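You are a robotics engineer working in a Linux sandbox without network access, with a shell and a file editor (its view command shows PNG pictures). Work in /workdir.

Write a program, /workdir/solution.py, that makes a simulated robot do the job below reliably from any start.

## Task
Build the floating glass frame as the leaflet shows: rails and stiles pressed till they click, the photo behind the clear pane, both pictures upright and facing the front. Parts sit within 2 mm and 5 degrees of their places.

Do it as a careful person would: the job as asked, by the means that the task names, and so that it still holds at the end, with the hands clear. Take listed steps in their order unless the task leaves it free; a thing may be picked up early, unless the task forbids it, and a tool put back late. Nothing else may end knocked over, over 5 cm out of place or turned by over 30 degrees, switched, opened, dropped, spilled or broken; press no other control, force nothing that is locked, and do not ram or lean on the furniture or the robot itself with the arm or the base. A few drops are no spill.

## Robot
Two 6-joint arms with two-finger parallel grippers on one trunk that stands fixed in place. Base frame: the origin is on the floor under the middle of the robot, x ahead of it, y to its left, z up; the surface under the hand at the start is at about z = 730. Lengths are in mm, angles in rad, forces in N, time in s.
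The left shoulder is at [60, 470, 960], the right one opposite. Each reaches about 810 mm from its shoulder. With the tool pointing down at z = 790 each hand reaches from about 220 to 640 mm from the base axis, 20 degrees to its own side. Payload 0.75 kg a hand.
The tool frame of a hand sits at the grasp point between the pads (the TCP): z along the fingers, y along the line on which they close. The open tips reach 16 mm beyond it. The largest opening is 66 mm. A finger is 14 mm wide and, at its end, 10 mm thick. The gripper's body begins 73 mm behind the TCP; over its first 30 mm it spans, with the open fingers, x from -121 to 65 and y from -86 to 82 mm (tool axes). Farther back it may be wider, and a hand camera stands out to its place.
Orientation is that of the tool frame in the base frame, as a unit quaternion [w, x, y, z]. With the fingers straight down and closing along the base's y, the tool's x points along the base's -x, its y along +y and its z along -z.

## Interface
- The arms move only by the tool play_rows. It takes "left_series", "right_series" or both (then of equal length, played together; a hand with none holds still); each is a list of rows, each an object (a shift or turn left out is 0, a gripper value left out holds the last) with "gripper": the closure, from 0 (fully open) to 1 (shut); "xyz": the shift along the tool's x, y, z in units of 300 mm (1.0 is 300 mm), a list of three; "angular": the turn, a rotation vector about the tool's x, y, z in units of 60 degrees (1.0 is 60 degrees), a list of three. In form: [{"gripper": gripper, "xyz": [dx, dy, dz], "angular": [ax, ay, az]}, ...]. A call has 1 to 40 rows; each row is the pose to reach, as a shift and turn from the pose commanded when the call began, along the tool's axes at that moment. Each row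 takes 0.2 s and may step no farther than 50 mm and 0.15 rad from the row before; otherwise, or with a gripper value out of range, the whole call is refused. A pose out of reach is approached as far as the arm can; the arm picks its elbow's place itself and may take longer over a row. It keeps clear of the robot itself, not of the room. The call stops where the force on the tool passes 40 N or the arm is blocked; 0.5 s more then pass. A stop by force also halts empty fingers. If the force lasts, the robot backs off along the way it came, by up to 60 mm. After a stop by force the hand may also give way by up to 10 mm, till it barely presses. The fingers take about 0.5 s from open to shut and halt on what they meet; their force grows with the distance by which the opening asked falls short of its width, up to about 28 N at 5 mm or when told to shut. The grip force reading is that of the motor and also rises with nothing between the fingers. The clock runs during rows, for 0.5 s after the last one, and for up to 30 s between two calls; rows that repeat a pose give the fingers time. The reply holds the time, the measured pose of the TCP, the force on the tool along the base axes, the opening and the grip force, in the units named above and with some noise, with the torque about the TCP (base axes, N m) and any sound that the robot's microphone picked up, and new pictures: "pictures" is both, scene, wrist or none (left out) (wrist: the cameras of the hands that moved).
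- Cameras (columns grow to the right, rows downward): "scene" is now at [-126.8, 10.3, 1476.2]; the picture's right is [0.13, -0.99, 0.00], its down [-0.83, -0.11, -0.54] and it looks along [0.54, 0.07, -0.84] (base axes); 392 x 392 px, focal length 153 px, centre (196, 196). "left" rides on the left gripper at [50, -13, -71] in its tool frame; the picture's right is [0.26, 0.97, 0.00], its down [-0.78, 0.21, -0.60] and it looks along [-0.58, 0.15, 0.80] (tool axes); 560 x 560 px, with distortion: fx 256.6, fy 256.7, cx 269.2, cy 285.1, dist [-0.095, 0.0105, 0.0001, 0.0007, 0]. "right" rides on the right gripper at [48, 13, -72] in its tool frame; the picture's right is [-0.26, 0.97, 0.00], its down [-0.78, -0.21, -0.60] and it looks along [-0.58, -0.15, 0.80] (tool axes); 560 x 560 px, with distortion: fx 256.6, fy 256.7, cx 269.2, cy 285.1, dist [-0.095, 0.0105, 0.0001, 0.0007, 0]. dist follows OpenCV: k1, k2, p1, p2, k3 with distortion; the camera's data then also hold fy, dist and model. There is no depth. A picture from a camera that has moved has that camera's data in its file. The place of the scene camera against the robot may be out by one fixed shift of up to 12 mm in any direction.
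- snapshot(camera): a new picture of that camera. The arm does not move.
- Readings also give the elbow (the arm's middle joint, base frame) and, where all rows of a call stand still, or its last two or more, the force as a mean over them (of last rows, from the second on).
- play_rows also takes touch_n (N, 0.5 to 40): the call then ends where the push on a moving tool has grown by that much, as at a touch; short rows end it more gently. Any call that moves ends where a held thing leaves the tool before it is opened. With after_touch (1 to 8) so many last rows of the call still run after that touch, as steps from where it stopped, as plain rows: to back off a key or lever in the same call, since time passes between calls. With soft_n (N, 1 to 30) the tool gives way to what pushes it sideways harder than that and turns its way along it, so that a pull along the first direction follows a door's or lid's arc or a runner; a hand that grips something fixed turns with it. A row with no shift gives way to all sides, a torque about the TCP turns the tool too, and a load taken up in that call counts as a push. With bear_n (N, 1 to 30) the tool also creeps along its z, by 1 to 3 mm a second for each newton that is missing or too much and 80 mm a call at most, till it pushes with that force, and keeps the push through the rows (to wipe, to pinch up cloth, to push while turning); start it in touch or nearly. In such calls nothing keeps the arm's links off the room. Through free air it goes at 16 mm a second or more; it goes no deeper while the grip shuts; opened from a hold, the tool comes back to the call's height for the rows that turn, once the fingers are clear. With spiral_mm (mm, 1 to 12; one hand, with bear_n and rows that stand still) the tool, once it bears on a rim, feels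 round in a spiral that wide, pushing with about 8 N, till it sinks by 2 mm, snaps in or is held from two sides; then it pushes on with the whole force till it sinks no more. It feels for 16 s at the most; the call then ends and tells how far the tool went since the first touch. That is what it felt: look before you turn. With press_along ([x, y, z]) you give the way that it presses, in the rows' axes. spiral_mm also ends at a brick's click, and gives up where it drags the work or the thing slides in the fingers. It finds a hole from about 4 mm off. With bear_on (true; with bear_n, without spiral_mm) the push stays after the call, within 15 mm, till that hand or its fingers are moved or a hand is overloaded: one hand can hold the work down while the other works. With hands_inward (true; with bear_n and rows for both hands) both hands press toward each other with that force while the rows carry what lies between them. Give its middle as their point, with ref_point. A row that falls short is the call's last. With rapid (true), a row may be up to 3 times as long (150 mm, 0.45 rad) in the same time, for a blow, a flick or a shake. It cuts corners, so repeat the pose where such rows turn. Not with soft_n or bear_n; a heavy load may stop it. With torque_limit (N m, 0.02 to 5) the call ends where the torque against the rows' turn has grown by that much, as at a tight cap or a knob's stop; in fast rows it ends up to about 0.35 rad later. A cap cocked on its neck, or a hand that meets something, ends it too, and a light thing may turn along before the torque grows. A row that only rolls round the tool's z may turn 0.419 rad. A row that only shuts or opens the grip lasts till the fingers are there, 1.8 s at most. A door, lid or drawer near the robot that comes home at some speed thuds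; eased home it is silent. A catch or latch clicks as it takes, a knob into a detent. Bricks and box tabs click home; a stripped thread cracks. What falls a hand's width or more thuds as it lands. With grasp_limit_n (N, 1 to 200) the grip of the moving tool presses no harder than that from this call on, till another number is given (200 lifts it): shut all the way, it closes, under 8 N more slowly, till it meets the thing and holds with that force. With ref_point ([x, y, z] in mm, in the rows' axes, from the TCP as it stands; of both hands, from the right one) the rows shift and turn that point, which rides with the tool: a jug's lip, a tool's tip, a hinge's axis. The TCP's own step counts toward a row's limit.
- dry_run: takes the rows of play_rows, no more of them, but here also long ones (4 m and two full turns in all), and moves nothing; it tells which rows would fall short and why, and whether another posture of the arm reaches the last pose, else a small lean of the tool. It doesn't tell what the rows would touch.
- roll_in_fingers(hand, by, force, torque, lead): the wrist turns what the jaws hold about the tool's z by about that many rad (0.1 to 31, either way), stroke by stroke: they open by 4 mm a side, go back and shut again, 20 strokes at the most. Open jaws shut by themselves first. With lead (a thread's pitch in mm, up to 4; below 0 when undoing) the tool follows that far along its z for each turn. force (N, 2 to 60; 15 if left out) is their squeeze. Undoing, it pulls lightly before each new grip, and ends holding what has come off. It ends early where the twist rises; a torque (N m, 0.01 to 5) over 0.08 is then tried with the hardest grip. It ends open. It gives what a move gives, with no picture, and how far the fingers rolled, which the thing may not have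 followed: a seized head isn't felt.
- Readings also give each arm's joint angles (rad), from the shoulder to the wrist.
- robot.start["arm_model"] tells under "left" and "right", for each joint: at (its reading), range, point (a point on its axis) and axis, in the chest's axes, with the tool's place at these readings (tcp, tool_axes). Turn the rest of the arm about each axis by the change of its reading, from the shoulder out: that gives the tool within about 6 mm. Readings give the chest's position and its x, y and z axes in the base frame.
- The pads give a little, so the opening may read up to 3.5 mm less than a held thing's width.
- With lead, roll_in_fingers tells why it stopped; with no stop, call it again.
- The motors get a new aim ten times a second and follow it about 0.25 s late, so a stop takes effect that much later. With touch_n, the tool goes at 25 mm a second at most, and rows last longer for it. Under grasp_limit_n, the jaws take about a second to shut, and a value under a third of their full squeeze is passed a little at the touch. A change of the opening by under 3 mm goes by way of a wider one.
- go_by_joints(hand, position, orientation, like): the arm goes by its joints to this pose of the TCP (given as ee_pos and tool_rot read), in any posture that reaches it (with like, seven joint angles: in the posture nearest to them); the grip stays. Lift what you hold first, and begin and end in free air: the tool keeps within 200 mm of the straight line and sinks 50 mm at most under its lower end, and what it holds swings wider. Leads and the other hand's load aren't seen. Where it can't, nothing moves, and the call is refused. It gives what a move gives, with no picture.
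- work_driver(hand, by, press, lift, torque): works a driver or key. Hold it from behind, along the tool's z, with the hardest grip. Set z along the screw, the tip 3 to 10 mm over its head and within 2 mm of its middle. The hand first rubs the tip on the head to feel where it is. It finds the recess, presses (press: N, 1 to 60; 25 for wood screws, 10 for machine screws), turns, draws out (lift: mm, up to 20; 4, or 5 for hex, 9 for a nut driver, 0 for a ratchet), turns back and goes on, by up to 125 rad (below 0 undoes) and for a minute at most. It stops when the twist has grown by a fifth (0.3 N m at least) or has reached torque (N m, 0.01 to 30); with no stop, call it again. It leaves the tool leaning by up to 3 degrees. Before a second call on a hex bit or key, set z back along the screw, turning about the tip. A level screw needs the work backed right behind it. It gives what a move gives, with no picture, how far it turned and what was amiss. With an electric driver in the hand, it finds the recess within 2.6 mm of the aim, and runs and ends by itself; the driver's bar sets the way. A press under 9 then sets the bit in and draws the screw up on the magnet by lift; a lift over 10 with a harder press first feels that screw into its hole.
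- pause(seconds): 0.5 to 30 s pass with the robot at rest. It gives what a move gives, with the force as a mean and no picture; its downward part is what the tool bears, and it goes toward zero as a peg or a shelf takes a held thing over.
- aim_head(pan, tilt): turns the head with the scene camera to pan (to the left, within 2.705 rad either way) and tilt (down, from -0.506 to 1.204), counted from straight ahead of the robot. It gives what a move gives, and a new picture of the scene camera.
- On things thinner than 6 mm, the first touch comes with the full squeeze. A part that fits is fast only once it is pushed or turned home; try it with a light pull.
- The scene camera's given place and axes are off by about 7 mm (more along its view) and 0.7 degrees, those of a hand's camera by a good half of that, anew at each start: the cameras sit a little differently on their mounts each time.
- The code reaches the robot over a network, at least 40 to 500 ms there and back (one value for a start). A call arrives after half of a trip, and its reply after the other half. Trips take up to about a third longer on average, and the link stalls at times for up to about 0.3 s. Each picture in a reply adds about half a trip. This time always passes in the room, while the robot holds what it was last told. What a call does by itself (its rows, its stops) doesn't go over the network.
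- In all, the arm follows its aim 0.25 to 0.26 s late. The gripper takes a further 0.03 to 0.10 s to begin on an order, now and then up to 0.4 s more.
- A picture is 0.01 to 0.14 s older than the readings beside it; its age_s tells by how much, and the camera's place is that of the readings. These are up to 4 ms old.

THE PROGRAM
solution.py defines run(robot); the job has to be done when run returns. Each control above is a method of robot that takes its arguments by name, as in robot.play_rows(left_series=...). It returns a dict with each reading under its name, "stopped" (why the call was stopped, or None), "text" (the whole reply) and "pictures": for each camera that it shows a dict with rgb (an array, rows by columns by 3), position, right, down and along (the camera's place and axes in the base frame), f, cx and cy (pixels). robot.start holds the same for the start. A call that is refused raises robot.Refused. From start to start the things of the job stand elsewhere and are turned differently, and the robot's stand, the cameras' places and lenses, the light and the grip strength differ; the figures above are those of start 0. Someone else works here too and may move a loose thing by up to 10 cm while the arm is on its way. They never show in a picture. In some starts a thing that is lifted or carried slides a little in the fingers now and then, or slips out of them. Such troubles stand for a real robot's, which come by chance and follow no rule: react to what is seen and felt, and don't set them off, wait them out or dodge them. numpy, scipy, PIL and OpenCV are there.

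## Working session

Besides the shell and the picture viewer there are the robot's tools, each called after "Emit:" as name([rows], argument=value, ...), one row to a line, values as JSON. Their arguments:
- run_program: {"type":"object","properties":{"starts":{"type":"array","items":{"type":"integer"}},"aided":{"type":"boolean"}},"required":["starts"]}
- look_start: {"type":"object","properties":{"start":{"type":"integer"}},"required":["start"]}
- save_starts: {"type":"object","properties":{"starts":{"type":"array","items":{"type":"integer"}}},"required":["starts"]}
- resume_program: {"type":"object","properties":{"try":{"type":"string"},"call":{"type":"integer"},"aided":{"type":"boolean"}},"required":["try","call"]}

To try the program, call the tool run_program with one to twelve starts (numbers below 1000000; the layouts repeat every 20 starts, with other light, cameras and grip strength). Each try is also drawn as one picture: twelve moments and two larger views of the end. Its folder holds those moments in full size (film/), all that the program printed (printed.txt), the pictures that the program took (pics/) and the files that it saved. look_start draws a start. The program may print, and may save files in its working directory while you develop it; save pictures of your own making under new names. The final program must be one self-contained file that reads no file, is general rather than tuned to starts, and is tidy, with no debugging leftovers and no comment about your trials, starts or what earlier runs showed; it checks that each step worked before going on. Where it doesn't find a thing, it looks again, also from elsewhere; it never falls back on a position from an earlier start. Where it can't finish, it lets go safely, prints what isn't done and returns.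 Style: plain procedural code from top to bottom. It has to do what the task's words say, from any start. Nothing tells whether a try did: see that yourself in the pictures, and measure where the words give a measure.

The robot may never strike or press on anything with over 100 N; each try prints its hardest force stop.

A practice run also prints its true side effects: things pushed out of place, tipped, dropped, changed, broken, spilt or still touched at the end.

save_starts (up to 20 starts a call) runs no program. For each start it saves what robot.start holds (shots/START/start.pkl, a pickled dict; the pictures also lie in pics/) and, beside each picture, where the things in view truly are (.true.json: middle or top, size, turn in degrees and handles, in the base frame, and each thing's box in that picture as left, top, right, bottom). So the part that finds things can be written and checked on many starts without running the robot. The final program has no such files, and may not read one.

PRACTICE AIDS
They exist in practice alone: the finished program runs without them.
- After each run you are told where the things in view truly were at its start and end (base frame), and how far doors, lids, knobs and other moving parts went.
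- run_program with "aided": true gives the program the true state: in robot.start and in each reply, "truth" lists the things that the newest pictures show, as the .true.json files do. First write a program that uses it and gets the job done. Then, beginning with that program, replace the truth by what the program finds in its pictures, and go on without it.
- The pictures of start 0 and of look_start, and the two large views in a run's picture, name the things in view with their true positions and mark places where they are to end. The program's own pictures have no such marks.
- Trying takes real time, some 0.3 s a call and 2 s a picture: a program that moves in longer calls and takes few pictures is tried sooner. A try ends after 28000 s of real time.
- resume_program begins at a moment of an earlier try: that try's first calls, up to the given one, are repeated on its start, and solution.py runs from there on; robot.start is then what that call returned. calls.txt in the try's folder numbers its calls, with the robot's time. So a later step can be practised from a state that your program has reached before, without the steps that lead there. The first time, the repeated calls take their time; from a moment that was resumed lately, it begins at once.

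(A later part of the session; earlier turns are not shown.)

Emit:
run_program(starts=[132,135,136,137,138,139,140,141,144,148,153,154])

```text
start 132: the program ran to its end; ended at 969 s after 371 calls; force stops 0; side effects: none; picture: runs/035_start132/film.png
truly, at the start (base frame, mm): sunset photo pane middle [443.0, 340.0, 816.0], turned -90.0 degrees; clear cover pane middle [518.0, 400.0, 816.0], turned -90.0 degrees; backdrop picture middle [538.0, -155.0, 850.0], turned -90.0 degrees; mortised bottom rail middle [371.0, 333.0, 751.0], turned 108.0 degrees; grooved stile middle [368.0, -82.0, 753.0], turned -88.0 degrees; grooved stile middle [360.0, -136.0, 753.0], turned -93.0 degrees; nailed top rail middle [380.0, -237.0, 747.0], turned -145.0 degrees; floating frame parts board middle [425.0, 100.0, 745.0], turned -90.0 degrees; weighted plinth middle [475.0, 100.0, 749.0], turned -90.0 degrees; round foot middle [520.0, -395.0, 739.0], turned -90.0 degrees; tapered stem middle [610.0, -395.0, 741.0], turned -90.0 degrees; floating glass frame leaflet middle [754.0, 101.0, 863.0], turned -83.0 degrees
truly, at the end (base frame, mm): sunset photo pane middle [445.0, 101.0, 844.0], turned -90.0 degrees; clear cover pane middle [442.0, 101.0, 844.0], turned 90.0 degrees; backdrop picture middle [506.0, 101.0, 852.0], turned -90.0 degrees; mortised bottom rail middle [444.0, 101.0, 764.0], turned -90.0 degrees; grooved stile middle [444.0, 44.0, 844.0], turned 91.0 degrees; grooved stile middle [444.0, 158.0, 844.0], turned 90.0 degrees; nailed top rail middle [444.0, 101.0, 922.0], turned 90.0 degrees; round foot middle [520.0, -395.0, 739.0], turned -90.0 degrees; finial collar middle [520.0, -475.0, 735.0], turned -90.0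 degrees; ball bead middle [520.0, -565.0, 744.0], turned -90.0 degrees
The bottom rail is in its place.
The first stile is in its place.
The second stile is in its place.
The photo pane is in its place.
The clear pane is in its place.
The top rail is in its place.
The backdrop is in its place.

start 135: the program ran to its end; ended at 1318 s after 455 calls; force stops 0; side effects: none; picture: runs/035_start135/film.png
truly, at the start (base frame, mm): sunset photo pane middle [443.0, 190.0, 816.0], turned -90.0 degrees; clear cover pane middle [518.0, 250.0, 816.0], turned -90.0 degrees; backdrop picture middle [538.0, -305.0, 850.0], turned -90.0 degrees; mortised bottom rail middle [354.0, 174.0, 751.0], turned 104.0 degrees; grooved stile middle [368.0, -232.0, 753.0], turned -88.0 degrees; grooved stile middle [360.0, -286.0, 753.0], turned -93.0 degrees; nailed top rail middle [365.0, -370.0, 747.0], turned -2.0 degrees; floating frame parts board middle [425.0, -50.0, 745.0], turned -90.0 degrees; weighted plinth middle [475.0, -50.0, 749.0], turned -90.0 degrees; round foot middle [520.0, -545.0, 739.0], turned -90.0 degrees; floating glass frame leaflet middle [760.0, -29.0, 863.0], turned -93.0 degrees; tapered stem middle [610.0, -545.0, 741.0], turned -90.0 degrees
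truly, at the end (base frame, mm): sunset photo pane middle [447.0, -51.0, 844.0], turned -90.0 degrees; clear cover pane middle [444.0, -52.0, 844.0], turned -90.0 degrees; backdrop picture middle [507.0, -51.0, 852.0], turned -90.0 degrees; mortised bottom rail middle [445.0, -51.0, 764.0], turned 90.0 degrees; grooved stile middle [445.0, 6.0, 844.0], turned 90.0 degrees; grooved stile middle [446.0, -108.0, 844.0], turned 91.0 degrees; nailed top rail middle [445.0, -51.0, 922.0], turned 90.0 degrees; round foot middle [520.0, -545.0, 739.0], turned -90.0 degrees
the plinth is not where it was; trying again
The bottom rail is in its place.
The first stile is in its place.
The second stile is in its place.
The photo pane is in its place.
The clear pane is in its place.
the top rail is not where it was; trying again
The top rail is in its place.
The backdrop is in its place.

start 136: the program ran to its end; ended at 1057 s after 130 calls; force stops 0; side effects: none; picture: runs/035_start136/film.png
truly, at the start (base frame, mm): sunset photo pane middle [493.0, 340.0, 816.0], turned -90.0 degrees; clear cover pane middle [568.0, 400.0, 816.0], turned -90.0 degrees; backdrop picture middle [588.0, -155.0, 850.0], turned -90.0 degrees; mortised bottom rail middle [385.0, 340.0, 751.0], turned -86.0 degrees; grooved stile middle [418.0, -82.0, 753.0], turned -88.0 degrees; grooved stile middle [410.0, -136.0, 753.0], turned -93.0 degrees; nailed top rail middle [411.0, -236.0, 747.0], turned 46.0 degrees; floating frame parts board middle [475.0, 100.0, 745.0], turned -90.0 degrees; weighted plinth middle [525.0, 100.0, 749.0], turned -90.0 degrees; round foot middle [570.0, -395.0, 739.0], turned -90.0 degrees; tapered stem middle [660.0, -395.0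, 741.0], turned -90.0 degrees
truly, at the end (base frame, mm): sunset photo pane middle [493.0, 340.0, 816.0], turned -90.0 degrees; clear cover pane middle [568.0, 400.0, 816.0], turned -90.0 degrees; backdrop picture middle [587.0, -155.0, 850.0], turned -90.0 degrees; mortised bottom rail middle [497.0, 101.0, 764.0], turned -90.0 degrees; grooved stile middle [418.0, -82.0, 753.0], turned -88.0 degrees; grooved stile middle [410.0, -136.0, 753.0], turned -93.0 degrees; nailed top rail middle [410.0, -235.0, 747.0], turned 47.0 degrees; weighted plinth middle [523.0, 101.0, 749.0], turned -90.0 degrees; floating frame parts board middle [475.0, 100.0, 745.0], turned -90.0 degrees; floating glass frame leaflet middle [808.0, 101.0, 863.0], turned -98.0 degrees; round foot middle [570.0, -395.0, 739.0], turned -90.0 degrees; tapered stem middle [660.0, -395.0, 741.0], turned -90.0 degrees; ball bead middle [570.0, -565.0, 744.0], turned -90.0 degrees
The bottom rail is in its place.
the first stile is not between the fingers; trying again
not all rails and stiles are to be found; trying again
not all rails and stiles are to be found; trying again
ke_view(call("snapshot", camera=hand)["pictures"][hand], ARM[hand]["camera"])
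                                  ~~~~^^^^^^^^^^^^^^^^^^^^^^^^^
  File "solution.py", line 1877, in call
    if DBG['t'] > DBG.get('cap', 1e9): raise Cap()
                                       ^^^^^^^^^^^
<run_path>.Cap

start 137: the program ran to its end; ended at 929 s after 367 calls; force stops 0; side effects: none; picture: runs/035_start137/film.png
truly, at the start (base frame, mm): sunset photo pane middle [443.0, 240.0, 816.0], turned -90.0 degrees; clear cover pane middle [518.0, 300.0, 816.0], turned -90.0 degrees; backdrop picture middle [538.0, -255.0, 850.0], turned -90.0 degrees; mortised bottom rail middle [335.0, 240.0, 751.0], turned -86.0 degrees; grooved stile middle [368.0, -182.0, 753.0], turned -88.0 degrees; grooved stile middle [360.0, -236.0, 753.0], turned -93.0 degrees; nailed top rail middle [364.0, -336.0, 747.0], turned 179.0 degrees; floating frame parts board middle [425.0, 0.0, 745.0], turned -90.0 degrees; weighted plinth middle [475.0, 0.0, 749.0], turned -90.0 degrees; round foot middle [520.0, -495.0, 739.0], turned -90.0 degrees; tapered stem middle [610.0, -495.0, 741.0], turned -90.0 degrees; finial collar middle [520.0, -575.0, 735.0], turned -90.0 degrees; candle cup middle [610.0, -575.0, 747.0], turned -90.0 degrees; spool spindle middle [700.0, -495.0, 745.0], turned -90.0 degrees; ball bead middle [520.0, -665.0, 744.0], turned -90.0 degrees; vase spindle middle [700.0, -575.0, 756.0], turned -90.0 degrees
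truly, at the end (base frame, mm): sunset photo pane middle [447.0, 0.0, 844.0], turned -90.0 degrees; clear cover pane middle [444.0, 0.0, 844.0], turned 90.0 degrees; backdrop picture middle [508.0, 1.0, 852.0], turned -90.0 degrees; mortised bottom rail middle [446.0, 1.0, 764.0], turned -90.0 degrees; grooved stile middle [446.0, 58.0, 844.0], turned 89.0 degrees; grooved stile middle [446.0, -56.0, 844.0], turned 90.0 degrees; nailed top rail middle [446.0, 1.0, 922.0], turned -90.0 degrees; round foot middle [520.0, -495.0, 739.0], turned -90.0 degrees; finial collar middle [520.0, -575.0, 735.0], turned -90.0 degrees
The bottom rail is in its place.
The first stile is in its place.
The second stile is in its place.
The photo pane is in its place.
The clear pane is in its place.
The top rail is in its place.
The backdrop is in its place.

start 138: the program ran to its end; ended at 953 s after 380 calls; force stops 0; side effects: none; picture: runs/035_start138/film.png
truly, at the start (base frame, mm): sunset photo pane middle [443.0, 290.0, 816.0], turned -90.0 degrees; clear cover pane middle [518.0, 350.0, 816.0], turned -90.0 degrees; backdrop picture middle [538.0, -205.0, 850.0], turned -90.0 degrees; mortised bottom rail middle [335.0, 290.0, 751.0], turned -86.0 degrees; grooved stile middle [368.0, -132.0, 753.0], turned -88.0 degrees; grooved stile middle [360.0, -186.0, 753.0], turned -93.0 degrees; nailed top rail middle [365.0, -270.0, 747.0], turned -2.0 degrees; floating frame parts board middle [425.0, 50.0, 745.0], turned -90.0 degrees; weighted plinth middle [475.0, 50.0, 749.0], turned -90.0 degrees
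truly, at the end (base frame, mm): sunset photo pane middle [445.0, 55.0, 844.0], turned -91.0 degrees; clear cover pane middle [442.0, 56.0, 844.0], turned 89.0 degrees; backdrop picture middle [506.0, 54.0, 852.0], turned -91.0 degrees; mortised bottom rail middle [444.0, 55.0, 764.0], turned -91.0 degrees; grooved stile middle [443.0, -2.0, 844.0], turned 89.0 degrees; grooved stile middle [445.0, 112.0, 844.0], turned 88.0 degrees; nailed top rail middle [444.0, 55.0, 923.0], turned 89.0 degrees; round foot middle [520.0, -445.0, 739.0], turned -90.0 degrees; finial collar middle [520.0, -525.0, 735.0], turned -90.0 degrees; ball bead middle [520.0, -615.0, 744.0], turned -90.0 degrees
The bottom rail is in its place.
The first stile is in its place.
The second stile is in its place.
The photo pane is in its place.
The clear pane is in its place.
The top rail is in its place.
The backdrop is in its place.

start 139: the program ran to its end; ended at 897 s after 340 calls; force stops 0; side effects: none; picture: runs/035_start139/film.png
truly, at the start (base frame, mm): sunset photo pane middle [443.0, 290.0, 816.0], turned -90.0 degrees; clear cover pane middle [518.0, 350.0, 816.0], turned -90.0 degrees; backdrop picture middle [538.0, -205.0, 850.0], turned -90.0 degrees; mortised bottom rail middle [335.0, 290.0, 751.0], turned -86.0 degrees; grooved stile middle [368.0, -132.0, 753.0], turned -88.0 degrees; grooved stile middle [360.0, -186.0, 753.0], turned -93.0 degrees; nailed top rail middle [365.0, -270.0, 747.0], turned -2.0 degrees; floating frame parts board middle [425.0, 50.0, 745.0], turned -90.0 degrees; weighted plinth middle [475.0, 50.0, 749.0], turned -90.0 degrees
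truly, at the end (base frame, mm): sunset photo pane middle [449.0, 54.0, 844.0], turned -91.0 degrees; clear cover pane middle [445.0, 53.0, 844.0], turned 89.0 degrees; backdrop picture middle [509.0, 52.0, 852.0], turned -91.0 degrees; mortised bottom rail middle [447.0, 53.0, 764.0], turned -91.0 degrees; grooved stile middle [446.0, -4.0, 844.0], turned 91.0 degrees; grooved stile middle [448.0, 110.0, 844.0], turned 89.0 degrees; nailed top rail middle [447.0, 53.0, 922.0], turned 89.0 degrees; round foot middle [520.0, -445.0, 739.0], turned -90.0 degrees; finial collar middle [520.0, -525.0, 735.0], turned -90.0 degrees; ball bead middle [520.0, -615.0, 744.0], turned -90.0 degrees
The bottom rail is in its place.
The first stile is in its place.
The second stile is in its place.
The photo pane is in its place.
The clear pane is in its place.
The top rail is in its place.
The backdrop is in its place.

start 140: the program ran to its end; ended at 1120 s after 443 calls; force stops 0; side effects: none; picture: runs/035_start140/film.png
truly, at the start (base frame, mm): sunset photo pane middle [443.0, 290.0, 816.0], turned -90.0 degrees; clear cover pane middle [518.0, 350.0, 816.0], turned -90.0 degrees; backdrop picture middle [538.0, -205.0, 850.0], turned -90.0 degrees; mortised bottom rail middle [395.0, 299.0, 751.0], turned -98.0 degrees; grooved stile middle [368.0, -132.0, 753.0], turned -88.0 degrees; grooved stile middle [360.0, -186.0, 753.0], turned -93.0 degrees; nailed top rail middle [412.0, -285.0, 747.0], turned -137.0 degrees; floating frame parts board middle [425.0, 50.0, 745.0], turned -90.0 degrees; weighted plinth middle [475.0, 50.0, 749.0], turned -90.0 degrees
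truly, at the end (base frame, mm): sunset photo pane middle [443.0, 55.0, 844.0], turned -91.0 degrees; clear cover pane middle [440.0, 54.0, 844.0], turned 89.0 degrees; backdrop picture middle [504.0, 54.0, 852.0], turned -91.0 degrees; mortised bottom rail middle [442.0, 54.0, 764.0], turned 89.0 degrees; grooved stile middle [441.0, -3.0, 844.0], turned 90.0 degrees; grooved stile middle [442.0, 111.0, 844.0], turned 89.0 degrees; nailed top rail middle [442.0, 54.0, 922.0], turned 90.0 degrees; round foot middle [520.0, -445.0, 739.0], turned -90.0 degrees; finial collar middle [520.0, -525.0, 735.0], turned -90.0 degrees; ball bead middle [520.0, -615.0, 744.0], turned -90.0 degrees
The bottom rail is in its place.
The first stile is in its place.
The second stile is in its place.
The photo pane is in its place.
The clear pane is in its place.
The top rail is in its place.
The backdrop is in its place.

start 141: the program ran to its end; ended at 868 s after 372 calls; force stops 0; side effects: none; picture: runs/035_start141/film.png
truly, at the start (base frame, mm): sunset photo pane middle [493.0, 240.0, 816.0], turned -90.0 degrees; clear cover pane middle [568.0, 300.0, 816.0], turned -90.0 degrees; backdrop picture middle [588.0, -255.0, 850.0], turned -90.0 degrees; mortised bottom rail middle [434.0, 259.0, 751.0], turned 66.0 degrees; grooved stile middle [418.0, -182.0, 753.0], turned -88.0 degrees; grooved stile middle [410.0, -236.0, 753.0], turned -93.0 degrees; nailed top rail middle [415.0, -320.0, 747.0], turned -2.0 degrees; round foot middle [570.0, -495.0, 739.0], turned -90.0 degrees; floating frame parts board middle [475.0, 0.0, 745.0], turned -90.0 degrees; tapered stem middle [660.0, -495.0, 741.0], turned -90.0 degrees; weighted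 plinth middle [525.0, 0.0, 749.0], turned -90.0 degrees; finial collar middle [570.0, -575.0, 735.0], turned -90.0 degrees; candle cup middle [660.0, -575.0, 747.0], turned -90.0 degrees
truly, at the end (base frame, mm): sunset photo pane middle [499.0, 4.0, 844.0], turned -90.0 degrees; clear cover pane middle [496.0, 3.0, 844.0], turned -90.0 degrees; backdrop picture middle [559.0, 3.0, 852.0], turned -90.0 degrees; mortised bottom rail middle [497.0, 3.0, 764.0], turned -90.0 degrees; grooved stile middle [497.0, -54.0, 844.0], turned 91.0 degrees; grooved stile middle [497.0, 60.0, 844.0], turned 90.0 degrees; nailed top rail middle [497.0, 3.0, 923.0], turned 90.0 degrees; round foot middle [570.0, -495.0, 739.0], turned -90.0 degrees
The bottom rail is in its place.
The first stile is in its place.
The second stile is in its place.
The photo pane is in its place.
the clear pane is not where it was; trying again
The clear pane is in its place.
The top rail is in its place.
The backdrop is in its place.

start 144: the program ran to its end; ended at 834 s after 367 calls; force stops 0; side effects: none; picture: runs/035_start144/film.png
truly, at the start (base frame, mm): sunset photo pane middle [543.0, 290.0, 816.0], turned -90.0 degrees; clear cover pane middle [618.0, 350.0, 816.0], turned -90.0 degrees; backdrop picture middle [638.0, -205.0, 850.0], turned -90.0 degrees; mortised bottom rail middle [478.0, 288.0, 751.0], turned 103.0 degrees; grooved stile middle [468.0, -132.0, 753.0], turned -88.0 degrees; grooved stile middle [460.0, -186.0, 753.0], turned -93.0 degrees; nailed top rail middle [465.0, -270.0, 747.0], turned -2.0 degrees; floating frame parts board middle [525.0, 50.0, 745.0], turned -90.0 degrees; weighted plinth middle [575.0,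 50.0, 749.0], turned -90.0 degrees; round foot middle [620.0, -445.0, 739.0], turned -90.0 degrees
truly, at the end (base frame, mm): sunset photo pane middle [550.0, 53.0, 844.0], turned -90.0 degrees; clear cover pane middle [547.0, 53.0, 844.0], turned -90.0 degrees; backdrop picture middle [611.0, 52.0, 852.0], turned -90.0 degrees; mortised bottom rail middle [549.0, 53.0, 764.0], turned 90.0 degrees; grooved stile middle [549.0, 110.0, 844.0], turned 90.0 degrees; grooved stile middle [548.0, -4.0, 844.0], turned 91.0 degrees; nailed top rail middle [549.0, 53.0, 922.0], turned -90.0 degrees
The bottom rail is in its place.
The first stile is in its place.
The second stile is in its place.
The photo pane is in its place.
The clear pane is in its place.
The top rail is in its place.
The backdrop is in its place.

start 148: the program ran to its end; ended at 914 s after 399 calls; force stops 0; side effects: none; picture: runs/035_start148/film.png
truly, at the start (base frame, mm): sunset photo pane middle [443.0, 390.0, 816.0], turned -90.0 degrees; clear cover pane middle [518.0, 450.0, 816.0], turned -90.0 degrees; backdrop picture middle [538.0, -105.0, 850.0], turned -90.0 degrees; mortised bottom rail middle [317.0, 408.0, 751.0], turned 146.0 degrees; grooved stile middle [368.0, -32.0, 753.0], turned -88.0 degrees; grooved stile middle [360.0, -86.0, 753.0], turned -93.0 degrees; nailed top rail middle [365.0, -170.0, 747.0], turned -2.0 degrees; floating frame parts board middle [425.0, 150.0, 745.0], turned -90.0 degrees; weighted plinth middle [475.0, 150.0, 749.0], turned -90.0 degrees; round foot middle [520.0, -345.0, 739.0], turned -90.0 degrees
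truly, at the end (base frame, mm): sunset photo pane middle [443.0, 152.0, 844.0], turned -91.0 degrees; backdrop picture middle [506.0, 152.0, 852.0], turned -91.0 degrees; mortised bottom rail middle [444.0, 152.0, 764.0], turned 89.0 degrees; grooved stile middle [443.0, 95.0, 844.0], turned -91.0 degrees; grooved stile middle [445.0, 209.0, 844.0], turned 90.0 degrees; nailed top rail middle [444.0, 152.0, 922.0], turned 89.0 degrees; finial collar middle [520.0, -425.0, 735.0], turned -90.0 degrees; ball bead middle [520.0, -515.0, 744.0], turned -90.0 degrees; round foot middle [520.0, -345.0, 739.0], turned -90.0 degrees; spacer ring middle [520.0, -595.0, 734.0], turned -90.0 degrees
the bottom rail has slipped out of the fingers; trying again
The bottom rail is in its place.
The first stile is in its place.
the second stile has slipped out of the fingers; trying again
The second stile is in its place.
The photo pane is in its place.
The clear pane is in its place.
The top rail is in its place.
The backdrop is in its place.

start 153: the program ran to its end; ended at 951 s after 390 calls; force stops 0; side effects: none; picture: runs/035_start153/film.png
truly, at the start (base frame, mm): sunset photo pane middle [543.0, 290.0, 816.0], turned -90.0 degrees; clear cover pane middle [618.0, 350.0, 816.0], turned -90.0 degrees; backdrop picture middle [638.0, -205.0, 850.0], turned -90.0 degrees; mortised bottom rail middle [435.0, 290.0, 751.0], turned -86.0 degrees; grooved stile middle [468.0, -132.0, 753.0], turned -88.0 degrees; grooved stile middle [460.0, -186.0, 753.0], turned -93.0 degrees; nailed top rail middle [465.0, -270.0, 747.0], turned -2.0 degrees; floating frame parts board middle [525.0, 50.0, 745.0], turned -90.0 degrees; weighted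 plinth middle [575.0, 50.0, 749.0], turned -90.0 degrees
truly, at the end (base frame, mm): sunset photo pane middle [548.0, 51.0, 844.0], turned -92.0 degrees; clear cover pane middle [545.0, 51.0, 844.0], turned -92.0 degrees; backdrop picture middle [608.0, 49.0, 852.0], turned -92.0 degrees; mortised bottom rail middle [546.0, 51.0, 764.0], turned -92.0 degrees; grooved stile middle [548.0, 108.0, 844.0], turned 88.0 degrees; grooved stile middle [545.0, -6.0, 844.0], turned 90.0 degrees; nailed top rail middle [546.0, 51.0, 922.0], turned -92.0 degrees
The bottom rail is in its place.
The first stile is in its place.
The second stile is in its place.
The photo pane is in its place.
The clear pane is in its place.
the top rail is not where it was; trying again
The top rail is in its place.
The backdrop is in its place.

start 154: the program ran to its end; ended at 683 s after 237 calls; force stops 0; side effects: none; picture: runs/035_start154/film.png
truly, at the start (base frame, mm): sunset photo pane middle [443.0, 190.0, 816.0], turned -90.0 degrees; clear cover pane middle [518.0, 250.0, 816.0], turned -90.0 degrees; backdrop picture middle [538.0, -305.0, 850.0], turned -90.0 degrees; mortised bottom rail middle [375.0, 187.0, 751.0], turned -107.0 degrees; grooved stile middle [368.0, -232.0, 753.0], turned -88.0 degrees; grooved stile middle [360.0, -286.0, 753.0], turned -93.0 degrees; nailed top rail middle [423.0, -371.0, 747.0], turned -157.0 degrees; floating frame parts board middle [425.0, -50.0, 745.0], turned -90.0 degrees; weighted plinth middle [475.0, -50.0, 749.0], turned -90.0 degrees; round foot middle [520.0, -545.0, 739.0], turned -90.0 degrees
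truly, at the end (base frame, mm): sunset photo pane middle [442.0, -55.0, 844.0], turned -89.0 degrees; clear cover pane middle [497.0, 232.0, 762.0], turned -102.0 degrees; backdrop picture middle [536.0, -304.0, 850.0], turned -90.0 degrees; mortised bottom rail middle [442.0, -54.0, 764.0], turned 90.0 degrees; grooved stile middle [442.0, 3.0, 844.0], turned 90.0 degrees; grooved stile middle [443.0, -111.0, 844.0], turned 92.0 degrees; nailed top rail middle [423.0, -371.0, 747.0], turned -157.0 degrees; round foot middle [520.0, -545.0, 739.0], turned -90.0 degrees
The bottom rail is in its place.
The first stile is in its place.
The second stile is in its place.
The photo pane is in its place.
the clear pane does not show in the fingers; trying again
the grip on the clear pane does not suit its place; trying again
the grip on the clear pane does not suit its place; trying again
the grip on the clear pane does not suit its place; trying again
the grip on the clear pane does not suit its place; trying again
the grip on the clear pane does not suit its place; trying again
the grip on the clear pane does not suit its place; trying again
the grip on the clear pane does not suit its place; trying again
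Giving up: the clear pane could not be fitted. Not fitted: clear pane, top rail, backdrop.
```

```bash
cd /workdir && ls runs | tail -20 && wc -l src/*.py
```

```text
033_start128
033_start129
033_start130
033_start131
034_start125
034_start126
034_start133
034_start134
035_start132
035_start135
035_start136
035_start137
035_start138
035_start139
035_start140
035_start141
035_start144
035_start148
035_start153
035_start154
   78 src/1geo.py
  135 src/2shapes.py
  255 src/3vis.py
  380 src/4arm.py
  346 src/5see.py
  298 src/6act.py
  269 src/7fit.py
   71 src/8main.py
 1832 total
```

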